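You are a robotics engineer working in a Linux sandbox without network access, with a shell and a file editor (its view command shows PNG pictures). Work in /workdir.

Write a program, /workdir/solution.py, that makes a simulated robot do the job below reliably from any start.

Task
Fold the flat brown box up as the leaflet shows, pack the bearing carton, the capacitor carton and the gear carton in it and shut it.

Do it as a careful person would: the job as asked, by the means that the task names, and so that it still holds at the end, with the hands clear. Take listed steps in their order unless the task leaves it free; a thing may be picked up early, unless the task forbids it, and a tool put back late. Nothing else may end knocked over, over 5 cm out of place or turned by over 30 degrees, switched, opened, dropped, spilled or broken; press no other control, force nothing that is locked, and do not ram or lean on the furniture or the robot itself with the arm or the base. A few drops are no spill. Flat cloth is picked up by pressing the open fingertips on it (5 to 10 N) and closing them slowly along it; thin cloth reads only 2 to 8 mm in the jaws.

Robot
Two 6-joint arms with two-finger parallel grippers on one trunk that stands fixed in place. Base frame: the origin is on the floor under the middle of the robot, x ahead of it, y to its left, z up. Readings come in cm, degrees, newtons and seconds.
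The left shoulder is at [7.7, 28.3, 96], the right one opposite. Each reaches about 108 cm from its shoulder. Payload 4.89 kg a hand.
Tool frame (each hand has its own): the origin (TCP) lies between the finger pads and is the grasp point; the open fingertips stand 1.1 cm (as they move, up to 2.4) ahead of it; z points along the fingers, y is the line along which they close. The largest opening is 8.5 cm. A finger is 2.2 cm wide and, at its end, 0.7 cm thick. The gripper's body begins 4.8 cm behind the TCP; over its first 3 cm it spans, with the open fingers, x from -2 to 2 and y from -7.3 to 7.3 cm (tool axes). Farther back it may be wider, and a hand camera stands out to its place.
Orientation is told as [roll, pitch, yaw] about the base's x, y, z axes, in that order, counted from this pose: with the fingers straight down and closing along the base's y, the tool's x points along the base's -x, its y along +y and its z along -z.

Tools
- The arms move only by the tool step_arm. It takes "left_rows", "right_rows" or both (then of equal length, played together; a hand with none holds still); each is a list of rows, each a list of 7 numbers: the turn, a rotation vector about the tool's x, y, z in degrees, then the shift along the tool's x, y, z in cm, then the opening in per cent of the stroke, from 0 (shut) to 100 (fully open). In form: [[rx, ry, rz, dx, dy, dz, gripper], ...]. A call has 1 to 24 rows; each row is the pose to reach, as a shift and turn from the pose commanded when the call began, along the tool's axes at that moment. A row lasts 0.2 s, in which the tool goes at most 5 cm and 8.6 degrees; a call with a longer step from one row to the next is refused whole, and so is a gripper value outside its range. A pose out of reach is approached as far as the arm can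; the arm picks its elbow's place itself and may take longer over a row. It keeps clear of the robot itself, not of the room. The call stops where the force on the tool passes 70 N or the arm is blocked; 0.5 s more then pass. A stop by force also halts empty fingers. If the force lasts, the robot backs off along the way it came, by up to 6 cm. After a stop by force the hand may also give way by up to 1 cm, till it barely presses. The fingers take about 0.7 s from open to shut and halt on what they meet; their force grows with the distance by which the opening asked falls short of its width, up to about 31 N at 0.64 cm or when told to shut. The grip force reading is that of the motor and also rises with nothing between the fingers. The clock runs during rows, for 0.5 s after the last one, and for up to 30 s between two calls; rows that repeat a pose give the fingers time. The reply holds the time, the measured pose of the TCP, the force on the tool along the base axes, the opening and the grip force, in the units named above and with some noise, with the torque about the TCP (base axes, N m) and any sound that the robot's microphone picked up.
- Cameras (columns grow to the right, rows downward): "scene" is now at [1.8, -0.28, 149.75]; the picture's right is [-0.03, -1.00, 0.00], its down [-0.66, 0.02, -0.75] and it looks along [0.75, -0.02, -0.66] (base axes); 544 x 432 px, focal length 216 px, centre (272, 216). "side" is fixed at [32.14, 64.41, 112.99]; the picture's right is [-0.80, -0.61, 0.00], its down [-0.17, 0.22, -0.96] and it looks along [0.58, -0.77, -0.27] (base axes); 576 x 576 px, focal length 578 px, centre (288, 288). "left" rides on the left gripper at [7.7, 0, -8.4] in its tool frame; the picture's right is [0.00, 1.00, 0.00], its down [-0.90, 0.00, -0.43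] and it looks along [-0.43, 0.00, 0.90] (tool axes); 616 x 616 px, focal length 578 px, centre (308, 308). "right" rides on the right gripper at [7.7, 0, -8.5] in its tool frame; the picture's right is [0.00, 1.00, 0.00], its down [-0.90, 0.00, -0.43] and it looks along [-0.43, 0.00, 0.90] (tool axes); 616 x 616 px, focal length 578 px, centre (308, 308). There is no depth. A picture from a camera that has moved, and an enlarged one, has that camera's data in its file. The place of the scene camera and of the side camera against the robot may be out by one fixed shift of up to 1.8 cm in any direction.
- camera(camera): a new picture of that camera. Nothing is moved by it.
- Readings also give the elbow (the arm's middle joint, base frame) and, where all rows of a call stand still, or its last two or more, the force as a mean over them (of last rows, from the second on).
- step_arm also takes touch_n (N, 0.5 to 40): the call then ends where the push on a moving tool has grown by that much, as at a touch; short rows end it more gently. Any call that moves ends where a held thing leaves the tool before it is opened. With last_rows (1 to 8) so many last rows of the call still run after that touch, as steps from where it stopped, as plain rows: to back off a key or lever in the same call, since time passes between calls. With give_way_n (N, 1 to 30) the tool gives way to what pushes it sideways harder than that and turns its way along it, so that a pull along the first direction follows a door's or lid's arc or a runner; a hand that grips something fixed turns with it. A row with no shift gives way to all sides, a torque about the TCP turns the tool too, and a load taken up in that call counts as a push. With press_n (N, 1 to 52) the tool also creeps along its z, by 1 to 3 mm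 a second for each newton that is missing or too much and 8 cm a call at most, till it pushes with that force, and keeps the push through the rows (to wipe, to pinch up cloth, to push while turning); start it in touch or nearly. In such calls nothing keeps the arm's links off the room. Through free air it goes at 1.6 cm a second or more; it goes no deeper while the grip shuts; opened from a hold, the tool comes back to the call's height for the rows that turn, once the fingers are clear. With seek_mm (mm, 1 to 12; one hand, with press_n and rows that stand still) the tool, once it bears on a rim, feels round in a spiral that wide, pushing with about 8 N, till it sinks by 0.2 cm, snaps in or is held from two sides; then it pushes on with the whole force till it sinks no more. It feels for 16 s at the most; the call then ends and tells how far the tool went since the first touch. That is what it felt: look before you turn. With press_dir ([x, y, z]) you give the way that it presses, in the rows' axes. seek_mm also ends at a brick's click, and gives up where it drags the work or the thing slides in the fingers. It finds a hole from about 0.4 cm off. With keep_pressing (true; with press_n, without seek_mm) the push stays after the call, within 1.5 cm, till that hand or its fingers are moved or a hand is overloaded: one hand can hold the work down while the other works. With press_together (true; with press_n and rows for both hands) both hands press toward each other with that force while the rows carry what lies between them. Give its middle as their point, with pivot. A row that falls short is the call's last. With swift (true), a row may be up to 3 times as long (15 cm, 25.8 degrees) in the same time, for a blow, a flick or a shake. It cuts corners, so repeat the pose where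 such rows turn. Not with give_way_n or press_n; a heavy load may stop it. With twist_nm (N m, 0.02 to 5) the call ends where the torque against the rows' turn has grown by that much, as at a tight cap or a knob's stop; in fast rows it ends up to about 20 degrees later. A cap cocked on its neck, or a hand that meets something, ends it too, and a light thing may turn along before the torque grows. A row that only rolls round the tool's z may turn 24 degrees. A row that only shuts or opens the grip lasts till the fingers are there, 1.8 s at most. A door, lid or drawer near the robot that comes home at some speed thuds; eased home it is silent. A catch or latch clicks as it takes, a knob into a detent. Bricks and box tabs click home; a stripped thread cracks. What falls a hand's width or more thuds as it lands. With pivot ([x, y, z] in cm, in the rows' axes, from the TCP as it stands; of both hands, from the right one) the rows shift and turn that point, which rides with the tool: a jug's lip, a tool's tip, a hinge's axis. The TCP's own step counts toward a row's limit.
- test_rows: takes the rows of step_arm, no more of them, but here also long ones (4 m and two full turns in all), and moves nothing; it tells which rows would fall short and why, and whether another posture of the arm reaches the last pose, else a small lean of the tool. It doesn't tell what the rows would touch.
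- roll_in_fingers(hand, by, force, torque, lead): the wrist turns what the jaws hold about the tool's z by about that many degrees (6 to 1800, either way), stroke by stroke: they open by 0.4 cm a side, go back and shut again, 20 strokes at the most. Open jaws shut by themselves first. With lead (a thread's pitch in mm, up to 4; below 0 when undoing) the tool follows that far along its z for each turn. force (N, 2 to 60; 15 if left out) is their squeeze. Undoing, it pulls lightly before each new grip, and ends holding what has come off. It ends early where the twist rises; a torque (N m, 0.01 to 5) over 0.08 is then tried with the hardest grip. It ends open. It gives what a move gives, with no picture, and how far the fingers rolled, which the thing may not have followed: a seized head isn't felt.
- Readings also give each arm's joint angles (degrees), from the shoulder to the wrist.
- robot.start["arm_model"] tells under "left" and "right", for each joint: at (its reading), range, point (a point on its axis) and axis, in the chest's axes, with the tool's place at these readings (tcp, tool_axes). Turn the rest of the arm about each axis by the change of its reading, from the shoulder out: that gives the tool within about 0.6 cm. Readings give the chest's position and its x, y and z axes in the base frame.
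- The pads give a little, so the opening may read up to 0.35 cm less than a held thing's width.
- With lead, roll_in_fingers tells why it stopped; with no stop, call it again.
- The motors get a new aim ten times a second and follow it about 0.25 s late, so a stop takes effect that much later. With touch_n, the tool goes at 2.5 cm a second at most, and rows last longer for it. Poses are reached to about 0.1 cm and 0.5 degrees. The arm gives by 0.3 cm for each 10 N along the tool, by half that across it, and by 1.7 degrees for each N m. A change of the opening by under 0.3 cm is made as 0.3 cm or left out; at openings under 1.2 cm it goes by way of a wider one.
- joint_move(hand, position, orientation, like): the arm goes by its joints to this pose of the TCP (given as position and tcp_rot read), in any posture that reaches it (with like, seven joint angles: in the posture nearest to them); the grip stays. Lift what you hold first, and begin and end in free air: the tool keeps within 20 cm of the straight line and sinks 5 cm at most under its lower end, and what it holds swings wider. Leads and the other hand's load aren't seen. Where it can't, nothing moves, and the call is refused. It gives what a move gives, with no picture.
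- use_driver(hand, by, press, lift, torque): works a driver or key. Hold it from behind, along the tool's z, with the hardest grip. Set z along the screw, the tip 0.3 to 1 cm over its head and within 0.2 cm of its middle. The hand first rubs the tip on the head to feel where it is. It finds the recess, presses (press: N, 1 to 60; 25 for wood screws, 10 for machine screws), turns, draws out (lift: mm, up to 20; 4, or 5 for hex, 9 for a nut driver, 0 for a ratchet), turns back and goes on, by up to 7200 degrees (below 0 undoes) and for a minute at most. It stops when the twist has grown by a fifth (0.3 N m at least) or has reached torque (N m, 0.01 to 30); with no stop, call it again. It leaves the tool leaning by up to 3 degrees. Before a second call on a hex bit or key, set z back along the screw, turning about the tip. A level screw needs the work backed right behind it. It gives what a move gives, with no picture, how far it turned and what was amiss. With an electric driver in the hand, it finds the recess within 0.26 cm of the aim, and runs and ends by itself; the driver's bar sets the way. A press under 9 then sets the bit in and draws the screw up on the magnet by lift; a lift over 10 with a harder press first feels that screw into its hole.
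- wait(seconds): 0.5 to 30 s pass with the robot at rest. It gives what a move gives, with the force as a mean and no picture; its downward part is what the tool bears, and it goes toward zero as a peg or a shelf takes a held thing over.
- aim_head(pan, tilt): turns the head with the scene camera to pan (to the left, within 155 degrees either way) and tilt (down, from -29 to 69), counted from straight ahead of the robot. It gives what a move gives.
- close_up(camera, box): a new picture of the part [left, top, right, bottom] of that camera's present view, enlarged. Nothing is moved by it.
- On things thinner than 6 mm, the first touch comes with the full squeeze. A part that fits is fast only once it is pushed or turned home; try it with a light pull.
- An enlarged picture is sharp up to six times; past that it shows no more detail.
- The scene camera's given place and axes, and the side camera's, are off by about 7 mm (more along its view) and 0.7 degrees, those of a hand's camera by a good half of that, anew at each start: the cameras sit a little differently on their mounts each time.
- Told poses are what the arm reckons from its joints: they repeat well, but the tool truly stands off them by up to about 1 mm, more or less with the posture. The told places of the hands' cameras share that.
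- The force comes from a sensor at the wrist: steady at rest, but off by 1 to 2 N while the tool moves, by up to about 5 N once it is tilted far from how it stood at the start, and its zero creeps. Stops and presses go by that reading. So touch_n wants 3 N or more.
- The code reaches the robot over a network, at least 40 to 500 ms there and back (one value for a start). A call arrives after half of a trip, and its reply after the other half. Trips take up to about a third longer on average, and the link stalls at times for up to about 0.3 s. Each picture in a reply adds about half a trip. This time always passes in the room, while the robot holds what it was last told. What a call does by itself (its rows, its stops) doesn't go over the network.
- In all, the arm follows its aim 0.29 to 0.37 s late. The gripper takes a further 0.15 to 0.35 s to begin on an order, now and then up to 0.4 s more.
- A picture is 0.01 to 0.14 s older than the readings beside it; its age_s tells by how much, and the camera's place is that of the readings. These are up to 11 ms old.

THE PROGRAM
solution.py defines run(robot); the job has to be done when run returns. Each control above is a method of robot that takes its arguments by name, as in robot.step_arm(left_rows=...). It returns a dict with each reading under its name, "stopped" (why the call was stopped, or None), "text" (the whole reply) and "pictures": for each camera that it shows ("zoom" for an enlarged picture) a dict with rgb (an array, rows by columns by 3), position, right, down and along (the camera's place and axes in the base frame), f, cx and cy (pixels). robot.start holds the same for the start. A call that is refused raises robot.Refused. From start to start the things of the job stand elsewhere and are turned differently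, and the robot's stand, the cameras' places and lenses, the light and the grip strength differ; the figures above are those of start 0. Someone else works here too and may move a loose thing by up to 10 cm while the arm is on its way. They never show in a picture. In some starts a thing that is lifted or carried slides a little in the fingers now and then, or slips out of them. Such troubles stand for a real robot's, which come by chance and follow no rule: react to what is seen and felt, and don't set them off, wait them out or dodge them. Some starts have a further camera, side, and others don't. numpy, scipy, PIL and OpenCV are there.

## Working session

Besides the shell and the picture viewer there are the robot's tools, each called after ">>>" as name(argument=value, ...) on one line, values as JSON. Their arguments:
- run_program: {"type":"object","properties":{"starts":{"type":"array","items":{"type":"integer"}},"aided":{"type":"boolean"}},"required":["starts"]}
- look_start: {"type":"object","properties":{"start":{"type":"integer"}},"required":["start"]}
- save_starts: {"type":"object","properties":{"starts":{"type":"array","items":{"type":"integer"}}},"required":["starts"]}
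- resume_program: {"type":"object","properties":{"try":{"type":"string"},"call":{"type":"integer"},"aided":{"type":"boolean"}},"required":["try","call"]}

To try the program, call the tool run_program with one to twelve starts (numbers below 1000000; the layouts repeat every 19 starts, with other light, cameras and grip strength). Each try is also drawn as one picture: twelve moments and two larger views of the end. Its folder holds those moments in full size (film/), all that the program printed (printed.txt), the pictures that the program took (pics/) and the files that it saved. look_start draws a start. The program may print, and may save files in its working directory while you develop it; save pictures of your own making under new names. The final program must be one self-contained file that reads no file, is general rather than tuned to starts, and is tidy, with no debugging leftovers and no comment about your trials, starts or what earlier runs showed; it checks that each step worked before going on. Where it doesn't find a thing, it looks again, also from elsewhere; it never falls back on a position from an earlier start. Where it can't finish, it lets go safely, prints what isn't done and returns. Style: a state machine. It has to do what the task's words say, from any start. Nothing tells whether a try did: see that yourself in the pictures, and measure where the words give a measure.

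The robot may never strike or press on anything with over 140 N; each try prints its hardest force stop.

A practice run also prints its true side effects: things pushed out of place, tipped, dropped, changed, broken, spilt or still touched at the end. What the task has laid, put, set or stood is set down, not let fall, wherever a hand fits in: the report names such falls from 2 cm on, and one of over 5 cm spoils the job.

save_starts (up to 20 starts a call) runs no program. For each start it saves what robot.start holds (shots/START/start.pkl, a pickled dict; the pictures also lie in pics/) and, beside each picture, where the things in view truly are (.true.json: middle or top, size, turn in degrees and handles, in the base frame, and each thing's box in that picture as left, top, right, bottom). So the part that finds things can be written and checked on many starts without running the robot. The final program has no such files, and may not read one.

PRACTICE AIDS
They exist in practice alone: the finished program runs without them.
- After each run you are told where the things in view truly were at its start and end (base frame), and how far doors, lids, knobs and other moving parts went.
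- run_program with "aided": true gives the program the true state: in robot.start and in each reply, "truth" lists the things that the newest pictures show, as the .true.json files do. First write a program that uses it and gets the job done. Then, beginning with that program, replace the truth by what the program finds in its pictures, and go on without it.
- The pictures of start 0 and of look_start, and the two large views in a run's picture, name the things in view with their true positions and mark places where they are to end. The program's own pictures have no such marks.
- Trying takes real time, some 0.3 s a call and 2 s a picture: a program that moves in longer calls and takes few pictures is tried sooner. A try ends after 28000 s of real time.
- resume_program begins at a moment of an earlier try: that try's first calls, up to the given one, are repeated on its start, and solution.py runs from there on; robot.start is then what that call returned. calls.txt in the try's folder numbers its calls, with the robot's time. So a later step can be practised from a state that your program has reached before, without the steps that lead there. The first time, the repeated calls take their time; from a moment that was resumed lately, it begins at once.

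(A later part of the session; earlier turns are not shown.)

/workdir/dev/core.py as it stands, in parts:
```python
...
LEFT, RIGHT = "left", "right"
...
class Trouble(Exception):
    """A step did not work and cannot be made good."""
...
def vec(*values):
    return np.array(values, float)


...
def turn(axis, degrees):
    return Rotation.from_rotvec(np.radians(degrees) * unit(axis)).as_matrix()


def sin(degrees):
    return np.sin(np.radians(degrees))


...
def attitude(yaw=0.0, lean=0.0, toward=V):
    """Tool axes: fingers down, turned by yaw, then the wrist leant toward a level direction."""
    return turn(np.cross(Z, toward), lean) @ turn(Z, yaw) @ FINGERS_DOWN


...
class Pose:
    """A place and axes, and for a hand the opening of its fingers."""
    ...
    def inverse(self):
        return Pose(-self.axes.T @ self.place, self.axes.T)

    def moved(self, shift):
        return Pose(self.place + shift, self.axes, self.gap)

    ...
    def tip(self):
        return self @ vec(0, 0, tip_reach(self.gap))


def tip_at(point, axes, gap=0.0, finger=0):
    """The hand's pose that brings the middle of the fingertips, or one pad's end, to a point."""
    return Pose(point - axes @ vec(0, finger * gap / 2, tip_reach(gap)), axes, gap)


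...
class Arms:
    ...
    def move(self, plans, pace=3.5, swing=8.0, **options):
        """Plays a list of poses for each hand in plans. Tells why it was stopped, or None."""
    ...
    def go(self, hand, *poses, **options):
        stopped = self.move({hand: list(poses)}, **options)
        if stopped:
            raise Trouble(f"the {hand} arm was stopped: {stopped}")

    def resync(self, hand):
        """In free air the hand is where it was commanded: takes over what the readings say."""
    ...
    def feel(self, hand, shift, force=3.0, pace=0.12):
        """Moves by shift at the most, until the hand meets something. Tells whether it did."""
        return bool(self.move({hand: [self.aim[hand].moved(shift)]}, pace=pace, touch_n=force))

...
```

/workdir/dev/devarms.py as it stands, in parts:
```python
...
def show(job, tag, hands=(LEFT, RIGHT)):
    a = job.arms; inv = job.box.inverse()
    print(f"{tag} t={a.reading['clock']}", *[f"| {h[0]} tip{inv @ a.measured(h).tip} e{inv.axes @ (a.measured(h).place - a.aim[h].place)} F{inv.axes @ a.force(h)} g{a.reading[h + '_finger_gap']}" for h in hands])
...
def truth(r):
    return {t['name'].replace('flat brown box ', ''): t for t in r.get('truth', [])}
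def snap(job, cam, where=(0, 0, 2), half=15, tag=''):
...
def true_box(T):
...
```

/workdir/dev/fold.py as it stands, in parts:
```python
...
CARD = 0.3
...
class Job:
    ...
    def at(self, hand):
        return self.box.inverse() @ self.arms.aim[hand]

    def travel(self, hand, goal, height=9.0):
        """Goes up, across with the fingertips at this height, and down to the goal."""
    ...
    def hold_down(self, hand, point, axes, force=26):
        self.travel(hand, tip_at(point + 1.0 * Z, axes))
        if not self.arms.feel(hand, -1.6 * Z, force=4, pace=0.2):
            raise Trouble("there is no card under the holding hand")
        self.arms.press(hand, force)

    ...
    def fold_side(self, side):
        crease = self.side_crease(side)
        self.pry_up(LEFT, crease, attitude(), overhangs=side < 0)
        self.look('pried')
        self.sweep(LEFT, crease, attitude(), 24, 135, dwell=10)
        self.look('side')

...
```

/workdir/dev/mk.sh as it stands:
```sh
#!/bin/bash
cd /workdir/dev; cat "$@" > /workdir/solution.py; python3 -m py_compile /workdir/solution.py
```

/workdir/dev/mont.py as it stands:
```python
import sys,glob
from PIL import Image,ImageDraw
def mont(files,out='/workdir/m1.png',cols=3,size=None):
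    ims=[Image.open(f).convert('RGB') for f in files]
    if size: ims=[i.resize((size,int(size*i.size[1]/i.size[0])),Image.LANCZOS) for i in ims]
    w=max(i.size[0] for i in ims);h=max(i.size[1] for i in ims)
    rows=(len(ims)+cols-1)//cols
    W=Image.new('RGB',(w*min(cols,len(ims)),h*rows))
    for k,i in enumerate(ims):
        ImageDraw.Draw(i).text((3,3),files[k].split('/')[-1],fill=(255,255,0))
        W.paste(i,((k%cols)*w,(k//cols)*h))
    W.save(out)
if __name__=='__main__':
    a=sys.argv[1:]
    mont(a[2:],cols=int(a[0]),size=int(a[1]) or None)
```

>>> run_program(starts=[0], aided=true)

```text
start 0: the program crashed; ended at 13 s after 5 calls; force stops 0; side effects: none; picture: runs/013_start0/film.png
truly, at the start (base frame, cm): flat brown box middle [81.0, 0.3, 76.1], turned 161.0 degrees; bearing carton middle [100.8, 11.0, 77.2], turned -95.0 degrees; flat brown box inside top [81.0, 0.1, 76.3], turned 161.0 degrees; capacitor carton middle [99.9, 1.7, 77.3], turned -103.0 degrees; gear carton middle [97.9, -7.9, 77.1], turned -91.0 degrees; flat brown box right lid wing middle [64.7, -16.3, 76.1], turned to 0.0 degrees (shut 90.0, open 0.0); flat brown box right back ear middle [67.2, -6.1, 76.1], turned to 0.0 degrees (shut 90.0, open 0.0); flat brown box lid middle [74.3, -19.2, 76.1], turned to 0.0 degrees (shut 90.0, open 0.0); flat brown box lid flap middle [71.2, -28.3, 76.1], turned to 0.0 degrees (shut 90.0, open 0.0); flat brown box right front ear middle [74.0, 14.0, 76.1], turned to -0.0 degrees (shut 90.0, open 0.0); flat brown box back wall middle [77.6, -9.7, 76.1], turned to -0.0 degrees (shut 90.0, open 0.0); flat brown box right side middle [70.5, 3.9, 76.1], turned to 0.0 degrees (shut 90.0, open 0.0); test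 block lid middle [97.3, 35.0, 79.0], turned to -0.0 degrees (shut 0.0, open 100.0); flat brown box inner wall middle [86.2, 15.4, 76.1], turned to 0.0 degrees (shut 90.0, open 0.0); flat brown box wall top middle [85.3, 12.9, 76.1], turned to -0.0 degrees (shut 90.0, open 0.0); quick-connect test block middle [98.0, 35.0, 78.1], turned -90.0 degrees
truly, at the end (base frame, cm): flat brown box middle [75.8, 3.9, 76.1], turned 166.0 degrees; bearing carton middle [100.8, 11.0, 77.2], turned -95.0 degrees; flat brown box inside top [75.7, 3.7, 76.3], turned 166.0 degrees; capacitor carton middle [99.9, 1.7, 77.3], turned -103.0 degrees; gear carton middle [97.9, -7.9, 77.1], turned -91.0 degrees; flat brown box back wall middle [73.2, -6.4, 76.1], turned to 0.0 degrees (shut 90.0, open 0.0); flat brown box right side middle [65.0, 6.5, 76.2], turned to 0.2 degrees (shut 90.0, open 0.0); flat brown box right back ear middle [62.5, -3.7, 76.2], turned to 0.2 degrees (shut 90.0, open 0.0); flat brown box front wall middle [78.3, 14.2, 76.2], turned to 0.0 degrees (shut 90.0, open 0.0); flat brown box left side middle [86.5, 1.3, 76.2], turned to 0.2 degrees (shut 90.0, open 0.0); flat brown box left back ear middle [84.0, -9.0, 76.2], turned to 0.2 degrees (shut 90.0, open 0.0); flat brown box right front ear middle [67.6, 17.0, 76.2], turned to -0.0 degrees (shut 90.0, open 0.0); flat brown box wall top middle [78.9, 16.8, 76.2], turned to 0.0 degrees (shut 90.0, open 0.0); flat brown box lid middle [70.9, -16.1, 76.1], turned to -0.0 degrees (shut 90.0, open 0.0); flat brown box inner wall middle [79.6, 19.4, 76.2], turned to 0.0 degrees (shut 90.0, open 0.0); flat brown box left front ear middle [89.0, 11.7, 76.2], turned to 0.0 degrees (shut 90.0, open 0.0)
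truly, parts that move: flat brown box right lid wing turns from 90 (shut) to 0 (open) degrees: 0 at the start, 0 to 0 on the way, 0 at the end; flat brown box right back ear turns from 90 (shut) to 0 (open) degrees: 0 at the start, 0 to 0.2 on the way, 0.2 at the end; flat brown box lid turns from 90 (shut) to 0 (open) degrees: 0 at the start, 0 to 0 on the way, -0 at the end; flat brown box lid flap turns from 90 (shut) to 0 (open) degrees: 0 at the start, 0 to 0 on the way, 0 at the end; flat brown box right front ear turns from 90 (shut) to 0 (open) degrees: -0 at the start, -0 to -0 on the way, -0 at the end; flat brown box back wall turns from 90 (shut) to 0 (open) degrees: -0 at the start, -0 to -0 on the way, 0 at the end; flat brown box right side turns from 90 (shut) to 0 (open) degrees: 0 at the start, 0 to 0.3 on the way, 0.2 at the end; test block lid turns from 0 (shut) to 100 (open) degrees: -0 at the start, -0 to -0 on the way, -0 at the end
dragged t=12.1 | l tip[-7.92 -0.98  0.28] e[ 0.19 -0.02 -0.07] F[ 3.61 -1.31  8.9 ] g8.21
   NOTE 13.2 ['stopped in row 3 (left hand): the held thing left the tool; the commanded pose is now the measured one']
Traceback (most recent call last):
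  File "solution.py", line 383, in run
    j.drag(goal); j.look('dragged')
    ~~~~~~^^^^^^
  File "solution.py", line 300, in drag
    self.arms.rise(hand, 9)
    ~~~~~~~~~~~~~~^^^^^^^^^
  File "solution.py", line 193, in rise
    self.go(hand, self.aim[hand].moved(by * Z), pace=2.5)
    ~~~~~~~^^^^^^^^^^^^^^^^^^^^^^^^^^^^^^^^^^^^^^^^^^^^^^
  File "solution.py", line 171, in go
    raise Trouble(f"the {hand} arm was stopped: {stopped}")
<run_path>.Trouble: the left arm was stopped: stopped in row 3 (left hand): the held thing left the tool; the commanded pose is now the measured one
```

```bash
cd /workdir; cat > dev/last.sh <<'E'
#!/bin/bash
cd /workdir; d=$(ls -d runs/* | tail -1); echo $d; cut -c1-330 $d/printed.txt; tail -1 $d/calls.txt
python3 dev/mont.py ${1:-5} ${2:-340} $(ls $d/pics/*.png | grep -v /000_ | tail -${3:-15})
E
chmod +x dev/last.sh; dev/last.sh
```

```text
runs/013_start0
dragged t=12.1 | l tip[-7.92 -0.98  0.28] e[ 0.19 -0.02 -0.07] F[ 3.61 -1.31  8.9 ] g8.21
   NOTE 13.2 ['stopped in row 3 (left hand): the held thing left the tool; the commanded pose is now the measured one']
Traceback (most recent call last):
  File "solution.py", line 383, in run
    j.drag(goal); j.look('dragged')
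    ~~~~~~^^^^^^
  File "solution.py", line 300, in drag
    self.arms.rise(hand, 9)
    ~~~~~~~~~~~~~~^^^^^^^^^
  File "solution.py", line 193, in rise
    self.go(hand, self.aim[hand].moved(by * Z), pace=2.5)
    ~~~~~~~^^^^^^^^^^^^^^^^^^^^^^^^^^^^^^^^^^^^^^^^^^^^^^
  File "solution.py", line 171, in go
    raise Trouble(f"the {hand} arm was stopped: {stopped}")
<run_path>.Trouble: the left arm was stopped: stopped in row 3 (left hand): the held thing left the tool; the commanded pose is now the measured one
5 13.2 s step_armTraceback (most recent call last):
  File "/workdir/dev/mont.py", line 15, in <module>
    mont(a[2:],cols=int(a[0]),size=int(a[1]) or None)
    ~~~~^^^^^^^^^^^^^^^^^^^^^^^^^^^^^^^^^^^^^^^^^^^^^
  File "/workdir/dev/mont.py", line 6, in mont
    w=max(i.size[0] for i in ims);h=max(i.size[1] for i in ims)
ValueError: max() iterable argument is empty
```

```bash
cd /workdir/dev; echo ------; cat core.py; echo ------; cat fold.py; echo -----; cat devarms.py; echo -----; cat d1.py
```

```text
------
"""Folds the flat mailer box, packs three cartons in it and shuts it.

Box frame: the origin is on the bench under the middle of the box's floor, u runs across the
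blank (away from the robot), v along it (from the lid to the front wall), z up. Lengths in cm.
"""
import numpy as np
import cv2
from scipy.optimize import least_squares
from scipy.spatial.transform import Rotation

LEFT, RIGHT = "left", "right"
STROKE = 8.5
U, V, Z = np.eye(3)


class Trouble(Exception):
    """A step did not work and cannot be made good."""


# ---------------------------------------------------------------- geometry

def vec(*values):
    return np.array(values, float)


def unit(a):
    return a / np.linalg.norm(a)


def turn(axis, degrees):
    return Rotation.from_rotvec(np.radians(degrees) * unit(axis)).as_matrix()


def sin(degrees):
    return np.sin(np.radians(degrees))


def cos(degrees):
    return np.cos(np.radians(degrees))


def steps(first, last, size):
    return np.linspace(first, last, int(np.ceil(abs(last - first) / size)) + 1)


FINGERS_DOWN = np.diag([-1.0, 1.0, -1.0])


def attitude(yaw=0.0, lean=0.0, toward=V):
    """Tool axes: fingers down, turned by yaw, then the wrist leant toward a level direction."""
    return turn(np.cross(Z, toward), lean) @ turn(Z, yaw) @ FINGERS_DOWN


def tip_reach(gap):
    """How far the fingertips stand ahead of the TCP at this opening."""
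    return float(np.interp(gap, [0, 2.5, 4, 5.1, 6.5, 7.5, 8.5], [2.33, 2.32, 2.18, 1.99, 1.68, 1.38, 1.02]))


class Pose:
    """A place and axes, and for a hand the opening of its fingers."""

    def __init__(self, place, axes, gap=0.0):
        self.place, self.axes, self.gap = np.array(place, float), axes, gap

    def __matmul__(self, other):
        if isinstance(other, Pose):
            return Pose(self @ other.place, self.axes @ other.axes, other.gap)
        return np.asarray(other) @ self.axes.T + self.place

    def inverse(self):
        return Pose(-self.axes.T @ self.place, self.axes.T)

    def moved(self, shift):
        return Pose(self.place + shift, self.axes, self.gap)

    def opened(self, gap):
        return Pose(self.place, self.axes, gap)

    @property
    def tip(self):
        return self @ vec(0, 0, tip_reach(self.gap))


def tip_at(point, axes, gap=0.0, finger=0):
    """The hand's pose that brings the middle of the fingertips, or one pad's end, to a point."""
    return Pose(point - axes @ vec(0, finger * gap / 2, tip_reach(gap)), axes, gap)


def tip_against(point, axes, push):
    """The pose in which the shut fingers' leading corner, seen along push, is at a point."""
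    along = axes.T @ push
    corner = np.clip(along[:2] / 0.15, -1, 1) * vec(1.05, 0.6)
    return tip_at(point - axes[:, :2] @ corner, axes)


# ---------------------------------------------------------------- arms

class Arms:
    """Moves the hands through poses in the base frame and keeps track of what was commanded."""

    def __init__(self, robot):
        self.robot = robot
        self.reading = robot.start
        self.aim = {hand: self.measured(hand) for hand in (LEFT, RIGHT)}

    def measured(self, hand):
        axes = Rotation.from_euler("xyz", self.reading[hand + "_tcp_rot"], degrees=True).as_matrix()
        gap = min(STROKE, self.reading[hand + "_finger_gap"])
        return Pose(self.reading[hand + "_position"], axes @ FINGERS_DOWN, gap)

    def force(self, hand):
        return np.array(self.reading.get(hand + "_mean force", self.reading[hand + "_wrist_force"]))

    def _path(self, hand, poses, pace, swing):
        path, last = [], self.aim[hand]
        for pose in poses:
            spin = Rotation.from_matrix(last.axes.T @ pose.axes).as_rotvec()
            shift = pose.place - last.place
            count = int(np.ceil(max(np.linalg.norm(shift) / pace, np.degrees(np.linalg.norm(spin)) / swing, 0.01)))
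            for share in np.arange(1, count + 1) / count:
                axes = last.axes @ Rotation.from_rotvec(spin * share).as_matrix()
                path.append(Pose(last.place + shift * share, axes, pose.gap))
            last = pose
        return path

    def _rows(self, hand, path):
        back = self.aim[hand].inverse()
        rows = []
        for pose in path:
            step = back @ pose
            spin = Rotation.from_matrix(step.axes).as_rotvec(degrees=True)
            rows.append([*spin.tolist(), *step.place.tolist(), float(np.clip(100 * pose.gap / STROKE, 0, 100))])
        return rows

    def move(self, plans, pace=3.5, swing=8.0, **options):
        """Plays a list of poses for each hand in plans. Tells why it was stopped, or None."""
        paths = {hand: self._path(hand, poses, pace, swing) for hand, poses in plans.items()}
        count = max(map(len, paths.values()))
        for path in paths.values():
            path += [path[-1]] * (count - len(path))
        size = int(np.ceil(count / np.ceil(count / 24)))
        for first in range(0, count, size):
            parts = {hand: path[first:first + size] for hand, path in paths.items()}
            rows = {hand + "_rows": self._rows(hand, part) for hand, part in parts.items()}
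            self.reading = self.robot.step_arm(**rows, **options)
            stopped = self.reading["stopped"]
            self.note(plans, options)  #DEV
            for hand, part in parts.items():
                self.aim[hand] = self._stopped_at(hand, part) if stopped else part[-1]
            if stopped:
                return stopped
        return None

    def _stopped_at(self, hand, path):
        """After a stop the commanded pose lies on the path, as far along as the tool got."""
        here = self.measured(hand)
        best, least = here, 0.5
        for start, end in zip([self.aim[hand]] + path, path):
            line = end.place - start.place
            share = np.clip((here.place - start.place) @ line / max(line @ line, 1e-9), 0, 1)
            place = start.place + share * line
            if np.linalg.norm(place - here.place) < least:
                spin = Rotation.from_matrix(start.axes.T @ end.axes).as_rotvec()
                best = Pose(place, start.axes @ Rotation.from_rotvec(spin * share).as_matrix(), end.gap)
                least = np.linalg.norm(place - here.place)
        return best

    def go(self, hand, *poses, **options):
        stopped = self.move({hand: list(poses)}, **options)
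        if stopped:
            raise Trouble(f"the {hand} arm was stopped: {stopped}")

    def resync(self, hand):
        """In free air the hand is where it was commanded: takes over what the readings say."""
        here, aim = self.measured(hand), self.aim[hand]
        if np.linalg.norm(here.place - aim.place) > 0.15:
            aim = Pose(here.place, aim.axes, aim.gap)
        if Rotation.from_matrix(here.axes.T @ aim.axes).magnitude() > np.radians(0.7):
            aim = Pose(aim.place, here.axes, aim.gap)
        self.aim[hand] = aim

    def feel(self, hand, shift, force=3.0, pace=0.12):
        """Moves by shift at the most, until the hand meets something. Tells whether it did."""
        return bool(self.move({hand: [self.aim[hand].moved(shift)]}, pace=pace, touch_n=force))

    def press(self, hand, force, *poses, rows=8, pace=0.6, keep=True):
        """Presses straight down, follows the poses, and goes on pressing after the call."""
        aim = self.aim[hand]
        self.go(hand, *[aim] * rows, *poses, pace=pace, swing=1.5, press_n=force, keep_pressing=keep,
                press_dir=(-aim.axes.T @ Z).tolist())

    def rise(self, hand, by):
        self.go(hand, self.aim[hand].moved(by * Z), pace=2.5)
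        self.resync(hand)

    def wait(self, seconds):
        self.reading = self.robot.wait(seconds=seconds)

------

# ---------------------------------------------------------------- folding

CARD = 0.3
HALF = CARD / 2


class Crease:
    """A hinge line seen end on: a point of it, the flap's direction when flat, and at 90 degrees."""

    def __init__(self, point, out, length, up=Z):
        self.point, self.out, self.length, self.up = point, out, length, up

    def along(self, angle):
        return cos(angle) * self.out + sin(angle) * self.up

    def ahead(self, angle):
        """The direction in which the flap moves as it is folded."""
        return self.along(angle + 90)

    def back(self, angle, radius):
        """A point on the flap's outer face."""
        return self.point + radius * self.along(angle) - HALF * self.ahead(angle)


def sprung_back(angle):
    """The angle that a crease keeps after it was folded this far."""
    return max(0.0, 0.58 * (angle - 11))


class Job:
    def __init__(self, robot):
        self.robot = robot
        self.arms = Arms(robot)
        self.box = None

    def go(self, hand, *poses, **options):
        """Moves a hand through poses given in the box frame."""
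        self.arms.go(hand, *[self.box @ pose for pose in poses], **options)

    def at(self, hand):
        return self.box.inverse() @ self.arms.aim[hand]

    def travel(self, hand, goal, height=9.0):
        """Goes up, across with the fingertips at this height, and down to the goal."""
        here = self.at(hand)
        over = goal.moved(max(0.0, height - goal.tip[2]) * Z)
        way = [over, goal] if over.place[2] > goal.place[2] else [goal]
        if here.tip[2] < height - 0.5:
            way.insert(0, here.moved((height - here.tip[2]) * Z))
        self.go(hand, *way)
        self.arms.resync(hand)

    def hold_down(self, hand, point, axes, force=26):
        self.travel(hand, tip_at(point + 1.0 * Z, axes))
        if not self.arms.feel(hand, -1.6 * Z, force=4, pace=0.2):
            raise Trouble("there is no card under the holding hand")
        self.arms.press(hand, force)

    def pry_up(self, hand, crease, axes, overhangs=False, squeeze=0.75, angle=52):
        """Lifts a flap that lies flat, by the friction of the fingertips on its cut edge."""
        edge = crease.back(0, crease.length)
        self.travel(hand, tip_against(edge + 0.7 * crease.out + 0.7 * Z, axes, -crease.out))
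        if overhangs:
            self.go(hand, self.at(hand).moved(-1.5 * Z))
        else:
            if not self.arms.feel(hand, -1.2 * Z):
                raise Trouble("no bench")
            show(self, 'table', [hand])  #DEV
            self.go(hand, self.at(hand).moved(0.04 * Z))
        if not self.arms.feel(hand, self.box.axes @ (-1.4 * crease.out)):
            raise Trouble("no edge")
        show(self, 'edge', [hand])  #DEV
        start = self.at(hand)
        arm = crease.length - squeeze
        arc = [start.moved(arm * crease.along(a) - crease.length * crease.out) for a in angle * vec(0, 0, 0.2, 0.47, 0.74, 1)]
        self.go(hand, *arc, arc[-1].moved(0.4 * crease.along(angle)), arc[-1].moved((squeeze + 1.5) * crease.along(angle)), pace=4.5)

    def sweep(self, hand, crease, axes, rest, angle, depth=1.4, dwell=3):
        """Folds a flap that stands off by rest degrees up to angle, with upright fingers, and lets it go."""
        def pose(a):
            if a <= 90:
                return tip_against(crease.back(a, crease.length) - depth * Z - 0.15 * cos(a) * crease.out, axes, -crease.out)
            return tip_against(crease.back(a, crease.length - depth), axes, crease.ahead(a))
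        start = pose(rest).moved(0.9 * crease.out)
        self.travel(hand, start, height=crease.length * sin(rest + 20) + 1.5)
        self.go(hand, *[pose(a) for a in steps(rest, angle, 9)], *[pose(angle)] * dwell, pace=1.5)
        show(self, 'swept', [hand])  #DEV
        self.peek('max')  #DEV
        away = pose(90).moved((crease.length * cos(sprung_back(angle) - 8) + 0.5) * crease.out)
        self.go(hand, *[pose(a) for a in steps(angle, 90, 14)], away, away.moved(4 * Z), pace=1.5)

    def drag(self, goal):
        hand = LEFT if self.box.place[1] > -3 else RIGHT
        grip = tip_at(vec(0, -4, CARD), attitude(), 8.0)
        self.travel(hand, grip.moved(1.0 * Z))
        if not self.arms.feel(hand, -1.6 * Z, force=4, pace=0.2):
            raise Trouble("there is no card under the hand")
        grip = self.at(hand)
        self.arms.press(hand, 8, goal @ grip, rows=3, pace=1.0, keep=False)
        show(self, 'dragged', [hand])  #DEV
        self.arms.rise(hand, 9)

    def side_crease(self, side, v=1.0):
        return Crease(vec(8.65 * side, v, HALF), side * U, 4.8)

    def fold_side(self, side):
        crease = self.side_crease(side)
        self.pry_up(LEFT, crease, attitude(), overhangs=side < 0)
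        self.look('pried')
        self.sweep(LEFT, crease, attitude(), 24, 135, dwell=10)
        self.look('side')

    def fold_ear(self, hand, side, end, wall, axes, angle=165):
        """Swings an ear in round its upright crease, well past square."""
        wall_crease = self.side_crease(side, 7.82 * end)
        crease = Crease(wall_crease.point + 2.7 * wall_crease.along(wall), end * V, 4.2, up=wall_crease.ahead(wall))
        def pose(a):
            return tip_against(crease.back(a, crease.length), axes, crease.ahead(a))
        start = pose(0).moved((0.7 + 2.1 * cos(wall)) * side * U)
        self.travel(hand, start, height=7)
        self.go(hand, *[pose(a) for a in steps(0, angle, 10)], *[pose(angle)] * 10, pace=1.5)
        show(self, 'ear', [hand])  #DEV
        self.peek('max')  #DEV
        back = [pose(a) for a in steps(angle, 75, 15)]
        self.go(hand, *back, back[-1].moved(5 * Z), pace=1.5)
-----
np.set_printoptions(precision=2, suppress=True, linewidth=200)
def _note(self, plans, options):
    r = self.reading
    extra = [l for l in r['text'].split('\n') if not l.startswith(('clock', 'left_', 'right_', 'chest', 'head', 'left joints', 'right joints'))]
    if r['stopped'] and 'as was asked' in r['stopped']:
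        extra = [l for l in extra if 'as was asked' not in l]
    if extra: print('   NOTE', r['clock'], [l[:260] for l in extra])
Arms.note = _note
def show(job, tag, hands=(LEFT, RIGHT)):
    a = job.arms; inv = job.box.inverse()
    print(f"{tag} t={a.reading['clock']}", *[f"| {h[0]} tip{inv @ a.measured(h).tip} e{inv.axes @ (a.measured(h).place - a.aim[h].place)} F{inv.axes @ a.force(h)} g{a.reading[h + '_finger_gap']}" for h in hands])
CAMS = {}
SHORT = {'right side': 'nS', 'left side': 'fS', 'right front ear': 'nFE', 'left front ear': 'fFE', 'right back ear': 'nBE', 'left back ear': 'fBE', 'front wall': 'FW', 'wall top': 'WT', 'inner wall': 'IW', 'back wall': 'BW', 'lid': 'LID', 'lid flap': 'FLAP', 'right lid wing': 'nW', 'left lid wing': 'fW'}
def truth(r):
    return {t['name'].replace('flat brown box ', ''): t for t in r.get('truth', [])}
def snap(job, cam, where=(0, 0, 2), half=15, tag=''):
    robot = job.robot
    if cam in (LEFT, RIGHT):
        r = robot.camera(camera=cam)
    else:
        if cam not in CAMS:
            CAMS[cam] = (robot.start if cam in robot.start.get('pictures', {}) else robot.camera(camera=cam))['pictures'][cam]
        c = CAMS[cam]
        d = job.box @ vec(*where) - c['position']; z = d @ c['along']
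        x = c['cx'] + c['f'] * (d @ c['right']) / z; y = c['cy'] + c['f'] * (d @ c['down']) / z; h = c['f'] * half / z
        H, W = c['rgb'].shape[:2]
        r = robot.close_up(camera=cam, box=[int(max(0, x - h)), int(max(0, y - h * H / W)), int(min(W, x + h)), int(min(H, y + h * H / W))])
    T = truth(r)
    o = ' '.join(f"{s}={T[n]['now']:.0f}" for n, s in SHORT.items() if n in T and abs(T[n]['now']) > 0.5)
    o += ' unseen:' + ','.join(s for n, s in SHORT.items() if n not in T)
    if 'flat brown box' in T:
        t = T['flat brown box']; o = f"box{job.box.inverse() @ vec(*t['centre'])} yaw {(t['yaw'] + 360) % 360 - 180} tilt {t['tilt']} " + o
    print('     >', tag, o)
    return T
PIV = {'right side': (-8.65, 0), 'left side': (8.65, 0), 'front wall': (0, 8.15), 'back wall': (0, -8.15), 'flat brown box': (0, 0)}
def true_box(T):
    t = T['flat brown box']; c = vec(*t['centre']); yaws = [np.radians(t['yaw'] - 180)]; w = [1 / .005]
    for n, p in PIV.items():
        if n in T and 'pivot' in T[n]:
            d = vec(*T[n]['pivot']) - c
            yaws.append(np.arctan2(d[1], d[0]) - np.arctan2(p[1], p[0])); w.append(8.4 / .04)
            a = T[n]['axis']; ref = {'right side': 90, 'left side': -90, 'front wall': 0, 'back wall': 180}[n]
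            yaws.append(np.arctan2(a[1], a[0]) - np.radians(ref)); w.append(1 / .003)
    w = np.array(w) ** 2
    yaw = np.degrees(np.angle((w * np.exp(1j * np.array(yaws))).sum()))
    return Pose([c[0], c[1], 76.0], turn(Z, yaw))
-----
def _look(self, tag=''):
    T = snap(self, 'scene', half=26, tag=tag)
    if 'flat brown box' in T: self.box = true_box(T)
    self.T = T
def _peek(self, tag=''):
    snap(self, 'side', half=16, tag=tag)
Job.look = _look; Job.peek = _peek
EDGE = 63.0
def run(robot):
    j = Job(robot); j.box = true_box(truth(robot.start))
    goal = Pose([EDGE + 10, 6, 76], np.eye(3))
    j.arms.go(RIGHT, Pose([55, -35, 103], attitude()))
    j.drag(goal); j.look('dragged')
    j.go(LEFT, tip_at(vec(-10, 22, 15), attitude()))
    j.hold_down(RIGHT, vec(0, -3, CARD), attitude(0, 35, -V)); show(j, 'held'); j.look()
    j.fold_side(-1)
    j.fold_side(1)
```

```bash
cd /workdir; ls; ls runs; cat runs/013_start0/printed.txt; cat runs/013_start0/calls.txt; cat dev/last.sh dev/mont.py dev/rect.py
```

```text
__pycache__
dev
m1.png
m2.png
pics
r_002_left.png
r_009_right.png
runs
shots
solution.py
start0
002_start0
003_start4
004_start4
005_start4
006_start4
007_start4
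008_start4
009_start4
010_start4
011_start4
012_start4
013_start0
dragged t=12.1 | l tip[-7.92 -0.98  0.28] e[ 0.19 -0.02 -0.07] F[ 3.61 -1.31  8.9 ] g8.21
   NOTE 13.2 ['stopped in row 3 (left hand): the held thing left the tool; the commanded pose is now the measured one']
Traceback (most recent call last):
  File "solution.py", line 383, in run
    j.drag(goal); j.look('dragged')
    ~~~~~~^^^^^^
  File "solution.py", line 300, in drag
    self.arms.rise(hand, 9)
    ~~~~~~~~~~~~~~^^^^^^^^^
  File "solution.py", line 193, in rise
    self.go(hand, self.aim[hand].moved(by * Z), pace=2.5)
    ~~~~~~~^^^^^^^^^^^^^^^^^^^^^^^^^^^^^^^^^^^^^^^^^^^^^^
  File "solution.py", line 171, in go
    raise Trouble(f"the {hand} arm was stopped: {stopped}")
<run_path>.Trouble: the left arm was stopped: stopped in row 3 (left hand): the held thing left the tool; the commanded pose is now the measured one
1 1.9 s step_arm
2 5.8 s step_arm
3 8.2 s step_arm
4 12.1 s step_arm
5 13.2 s step_arm
#!/bin/bash
cd /workdir; d=$(ls -d runs/* | tail -1); echo $d; cut -c1-330 $d/printed.txt; tail -1 $d/calls.txt
python3 dev/mont.py ${1:-5} ${2:-340} $(ls $d/pics/*.png | grep -v /000_ | tail -${3:-15})
import sys,glob
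from PIL import Image,ImageDraw
def mont(files,out='/workdir/m1.png',cols=3,size=None):
    ims=[Image.open(f).convert('RGB') for f in files]
    if size: ims=[i.resize((size,int(size*i.size[1]/i.size[0])),Image.LANCZOS) for i in ims]
    w=max(i.size[0] for i in ims);h=max(i.size[1] for i in ims)
    rows=(len(ims)+cols-1)//cols
    W=Image.new('RGB',(w*min(cols,len(ims)),h*rows))
    for k,i in enumerate(ims):
        ImageDraw.Draw(i).text((3,3),files[k].split('/')[-1],fill=(255,255,0))
        W.paste(i,((k%cols)*w,(k//cols)*h))
    W.save(out)
if __name__=='__main__':
    a=sys.argv[1:]
    mont(a[2:],cols=int(a[0]),size=int(a[1]) or None)
import json,numpy as np,cv2
def load(f):
    c=json.load(open(f.replace('.png','.json'))); c={k:(np.array(v) if isinstance(v,list) else v) for k,v in c.items()}
    c['rgb']=cv2.imread(f)[...,::-1].copy(); return c
def proj(c,P):
    d=np.asarray(P)-c['position']; z=d@c['along']
    return np.stack([c['cx']+c['f']*(d@c['right'])/z,c['cy']+c['f']*(d@c['down'])/z],-1)
def rect(c,o,a,ur,vr,s,z=76.3):
    u=np.arange(ur[0],ur[1],1/s);v=np.arange(vr[0],vr[1],1/s)
    U,Vv=np.meshgrid(u,v,indexing='ij'); a=np.radians(a)
    P=np.stack([o[0]+U*np.cos(a)-Vv*np.sin(a),o[1]+U*np.sin(a)+Vv*np.cos(a),U*0+z],-1)
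    m=(proj(c,P)-0.5).astype(np.float32)
    return cv2.remap(c['rgb'],m[...,0],m[...,1],cv2.INTER_CUBIC)
```

View /workdir/start0/pics/000_scene.png

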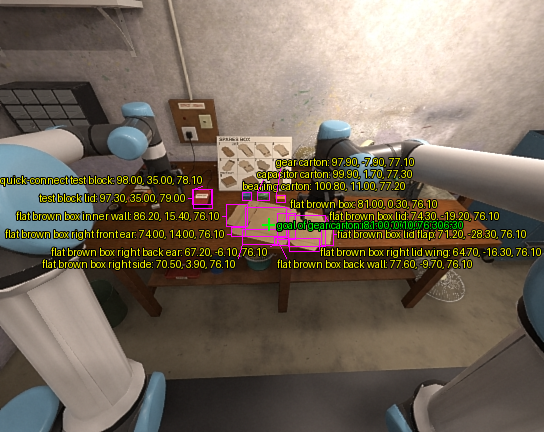

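```bash
cd /workdir/dev; cat > d2.py <<'EOF'
def _look(self, tag=''):
    T = snap(self, 'scene', half=26, tag=tag)
    if 'flat brown box' in T: self.box = true_box(T)
    self.T = T
Job.look = _look
def drag(j, grips, rel, force, pace, swing=2.0):
    a = j.arms
    for h, g in grips.items():
        j.travel(h, g.moved(1.0 * Z), height=3)
        a.feel(h, -1.6 * Z, force=3, pace=0.2)
    goal = j.box @ rel
    plans = {h: [a.aim[h]] * 3 + [goal @ j.at(h)] for h in grips}
    h0 = list(grips)[0]
    print(a.move(plans, pace=pace, swing=swing, press_n=force, press_dir=(-a.aim[h0].axes.T @ Z).tolist()))
    show(j, 'dragged', list(grips))
    for _ in range(2):
        if not a.move({h: [a.aim[h].moved(3 * Z)] for h in grips}): break
    for h in grips: a.resync(h)
    old = j.box
    j.look()
    d = old.inverse() @ j.box
    print('RESULT force', force, 'pace', pace, 'want', rel.place, np.degrees(np.arctan2(rel.axes[1, 0], rel.axes[0, 0])), 'got', d.place, np.degrees(np.arctan2(d.axes[1, 0], d.axes[0, 0])))
def run(robot):
    j = Job(robot); j.box = true_box(truth(robot.start))
    j.arms.go(RIGHT, Pose([55, -35, 103], attitude()))
    one = {LEFT: tip_at(vec(0, -4, CARD), attitude())}
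    drag(j, one, Pose([-5, 0, 0], np.eye(3)), 8, 1.0)
    drag(j, one, Pose([0, 5, 0], np.eye(3)), 3, 1.0)
    drag(j, one, Pose([0, -5, 0], np.eye(3)), 20, 2.5)
    two = {LEFT: tip_at(vec(0, 5, CARD), attitude()), RIGHT: tip_at(vec(0, -22, CARD), attitude())}
    j.go(LEFT, tip_at(vec(0, 8, 4), attitude()))
    drag(j, two, Pose([-3, 3, 0], turn(Z, 18)), 6, 1.5)
EOF
./mk.sh core.py fold.py devarms.py d2.py
```

```text
(no output)
```

>>> run_program(starts=[0], aided=true)

```text
start 0: the program ran to its end; ended at 39 s after 24 calls; force stops 0; side effects: none; picture: runs/014_start0/film.png
truly, at the start (base frame, cm): flat brown box middle [81.0, 0.3, 76.1], turned 161.0 degrees; bearing carton middle [100.8, 11.0, 77.2], turned -95.0 degrees; flat brown box inside top [81.0, 0.1, 76.3], turned 161.0 degrees; capacitor carton middle [99.9, 1.7, 77.3], turned -103.0 degrees; gear carton middle [97.9, -7.9, 77.1], turned -91.0 degrees; flat brown box right lid wing middle [64.7, -16.3, 76.1], turned to 0.0 degrees (shut 90.0, open 0.0); flat brown box right back ear middle [67.2, -6.1, 76.1], turned to 0.0 degrees (shut 90.0, open 0.0); flat brown box lid middle [74.3, -19.2, 76.1], turned to 0.0 degrees (shut 90.0, open 0.0); flat brown box lid flap middle [71.2, -28.3, 76.1], turned to 0.0 degrees (shut 90.0, open 0.0); flat brown box right front ear middle [74.0, 14.0, 76.1], turned to -0.0 degrees (shut 90.0, open 0.0); flat brown box back wall middle [77.6, -9.7, 76.1], turned to -0.0 degrees (shut 90.0, open 0.0); flat brown box right side middle [70.5, 3.9, 76.1], turned to 0.0 degrees (shut 90.0, open 0.0); test block lid middle [97.3, 35.0, 79.0], turned to -0.0 degrees (shut 0.0, open 100.0); flat brown box inner wall middle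 [86.2, 15.4, 76.1], turned to 0.0 degrees (shut 90.0, open 0.0); flat brown box wall top middle [85.3, 12.9, 76.1], turned to -0.0 degrees (shut 90.0, open 0.0); quick-connect test block middle [98.0, 35.0, 78.1], turned -90.0 degrees
truly, at the end (base frame, cm): flat brown box middle [76.5, 2.2, 76.2], turned 172.0 degrees; bearing carton middle [100.8, 11.0, 77.2], turned -95.0 degrees; flat brown box inside top [76.5, 2.1, 76.3], turned 172.0 degrees; capacitor carton middle [99.9, 1.7, 77.3], turned -103.0 degrees; gear carton middle [97.9, -7.9, 77.1], turned -91.0 degrees; flat brown box lid middle [73.6, -18.2, 76.1], turned to 0.0 degrees (shut 90.0, open 0.0); flat brown box front wall middle [78.0, 12.7, 76.2], turned to 0.1 degrees (shut 90.0, open 0.0); flat brown box wall top middle [78.4, 15.4, 76.2], turned to -0.1 degrees (shut 90.0, open 0.0); flat brown box left lid wing middle [83.5, -19.9, 76.2], turned to 0.2 degrees (shut 90.0, open 0.0); flat brown box lid flap middle [72.3, -27.7, 76.2], turned to 0.1 degrees (shut 90.0, open 0.0); flat brown box right front ear middle [67.1, 14.4, 76.2], turned to 0.5 degrees (shut 90.0, open 0.0); flat brown box inner wall middle [78.8, 18.1, 76.2], turned to -0.0 degrees (shut 90.0, open 0.0); flat brown box back wall middle [75.0, -8.2, 76.2], turned to -0.0 degrees (shut 90.0, open 0.0); flat brown box right side middle [65.6, 3.8, 76.2], turned to 0.4 degrees (shut 90.0, open 0.0); flat brown box right lid wing middle [63.6, -17.1, 76.2], turned to 0.1 degrees (shut 90.0, open 0.0); flat brown box left back ear middle [86.0, -9.7, 76.2], turned to 0.5 degrees (shut 90.0, open 0.0)
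truly, parts that move: flat brown box right lid wing turns from 90 (shut) to 0 (open) degrees: 0 at the start, 0 to 0.1 on the way, 0.1 at the end; flat brown box right back ear turns from 90 (shut) to 0 (open) degrees: 0 at the start, 0 to 0.3 on the way, 0.3 at the end; flat brown box lid turns from 90 (shut) to 0 (open) degrees: 0 at the start, -0.1 to 0 on the way, 0 at the end; flat brown box lid flap turns from 90 (shut) to 0 (open) degrees: 0 at the start, 0 to 0.1 on the way, 0.1 at the end; flat brown box right front ear turns from 90 (shut) to 0 (open) degrees: -0 at the start, -0 to 0.5 on the way, 0.5 at the end; flat brown box back wall turns from 90 (shut) to 0 (open) degrees: -0 at the start, -0 to 0.1 on the way, -0 at the end; flat brown box right side turns from 90 (shut) to 0 (open) degrees: 0 at the start, 0 to 0.4 on the way, 0.4 at the end; test block lid turns from 0 (shut) to 100 (open) degrees: -0 at the start, -0 to -0 on the way, -0 at the end
None
dragged t=10.2 | l tip[-4.83 -3.98  0.25] e[0.16 0.03 0.01] F[ 4.02 -0.33  7.  ] g0.0
     >  box[-3.48 -0.02  0.1 ] yaw -18.0 tilt 0  unseen:IW,FLAP,fW
RESULT force 8 pace 1.0 want [-5.  0.  0.] 0.0 got [-3.48 -0.02  0.  ] 0.5874337038382957
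None
dragged t=17.2 | l tip[0.11 0.99 0.26] e[ 0.11 -0.01  0.  ] F[-0.42 -0.98  2.1 ] g0.0
     >  box[0.11 1.93 0.1 ] yaw -18.0 tilt 0  unseen:FLAP,nW,fW
RESULT force 3 pace 1.0 want [0. 5. 0.] 0.0 got [0.11 1.93 0.  ] -0.45163861595481036
None
dragged t=23.5 | l tip[ 0.26 -8.57  0.21] e[ 0.25  0.41 -0.04] F[-1.6   8.22 21.6 ] g0.0
     >  box[ 0.13 -3.86  0.1 ] yaw -18.0 tilt 0  unseen:fFE,IW,FLAP
RESULT force 20 pace 2.5 want [ 0. -5.  0.] 0.0 got [ 0.13 -3.86  0.  ] 0.9200196000079771
None
dragged t=37.5 | l tip[-4.48  7.71  0.26] e[ 0.06 -0.03  0.  ] F[ 3.64 -1.88  5.7 ] g0.0 | r tip[  3.71 -17.86   0.32] e[-0.08  0.06 -0.04] F[-2.21 -1.96  7.3 ] g0.0
     >  box[-1.58  2.33  0.2 ] yaw -8.0 tilt 0  unseen:fS,fFE,nBE
RESULT force 6 pace 1.5 want [-3.  3.  0.] 18.0 got [-1.58  2.33  0.  ] 9.589478114240068
```

```bash
cd /workdir/dev
python3 - <<'EOF'
import re
s=open('fold.py').read()
a=s.index('    def drag(self, goal):'); b=s.index('    def side_crease')
s=s[:a]+'''    def drag(self, goal, gain=1.35):
        """Slides the blank toward goal under the fingertips of both hands, which slip a little."""
        grips = {LEFT: tip_at(vec(0, 4, CARD), attitude()), RIGHT: tip_at(vec(0, -21, CARD), attitude())}
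        self.arms.go_both({hand: self.way(hand, grip.moved(0.8 * Z), 5) for hand, grip in grips.items()})
        for hand in grips:
            if not self.arms.feel(hand, -1.6 * Z, pace=0.3):
                raise Trouble("there is no card under the hand")
        plans = {}
        for hand in grips:
            start = self.arms.aim[hand]
            plans[hand] = [start] * 4 + [start.moved(gain * ((goal @ self.at(hand)).place - start.place) * vec(1, 1, 0))]
        self.arms.go_both(plans, pace=2.2, press_n=15)
        self.arms.go_both({hand: [self.arms.aim[hand].moved(5 * Z)] for hand in grips})

'''+s[b:]
a=s.index('    def travel(self'); b=s.index('    def hold_down')
s=s[:a]+'''    def way(self, hand, goal, height):
        """Up, across with the fingertips at this height, and down to the goal, in the base frame."""
        here = self.at(hand)
        over = goal.moved(max(0.0, height - goal.tip[2]) * Z)
        way = [over, goal] if over.place[2] > goal.place[2] else [goal]
        if here.tip[2] < height - 0.5:
            way.insert(0, here.moved((height - here.tip[2]) * Z))
        return [self.box @ pose for pose in way]

    def travel(self, hand, goal, height=9.0):
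        self.arms.go(hand, *self.way(hand, goal, height))
        self.arms.resync(hand)

'''+s[b:]
open('fold.py','w').write(s)
s=open('core.py').read()
s=s.replace('''    def resync(self, hand):''','''    def go_both(self, plans, **options):
        stopped = self.move(plans, **options)
        if stopped:
            raise Trouble(f"the arms were stopped: {stopped}")
        if "press_n" not in options:
            for hand in plans:
                self.resync(hand)

    def resync(self, hand):''')
open('core.py','w').write(s)
EOF
cat > d1.py <<'EOF'
def _look(self, tag=''):
    T = snap(self, 'scene', half=26, tag=tag)
    if 'flat brown box' in T: self.box = true_box(T)
    self.T = T
def _peek(self, tag=''):
    snap(self, 'side', half=16, tag=tag)
Job.look = _look; Job.peek = _peek
EDGE = 63.0
def run(robot):
    j = Job(robot); j.box = true_box(truth(robot.start))
    goal = Pose([EDGE + 10, 6, 76], np.eye(3))
    for k in range(4):
        d = goal.inverse() @ j.box
        print('off', d.place, np.degrees(np.arctan2(d.axes[1, 0], d.axes[0, 0])))
        if abs(d.place[0]) < 1 and abs(d.place[1]) < 2.5 and abs(d.axes[1, 0]) < sin(3): break
        j.drag(goal); j.look('dragged')
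    j.go(LEFT, tip_at(vec(-10, 22, 15), attitude()))
    j.hold_down(RIGHT, vec(0, -3, CARD), attitude(0, 35, -V)); show(j, 'held'); j.look()
    j.fold_side(-1)
    j.fold_side(1)
EOF
./mk.sh core.py fold.py devarms.py d1.py
```

```text
(no output)
```

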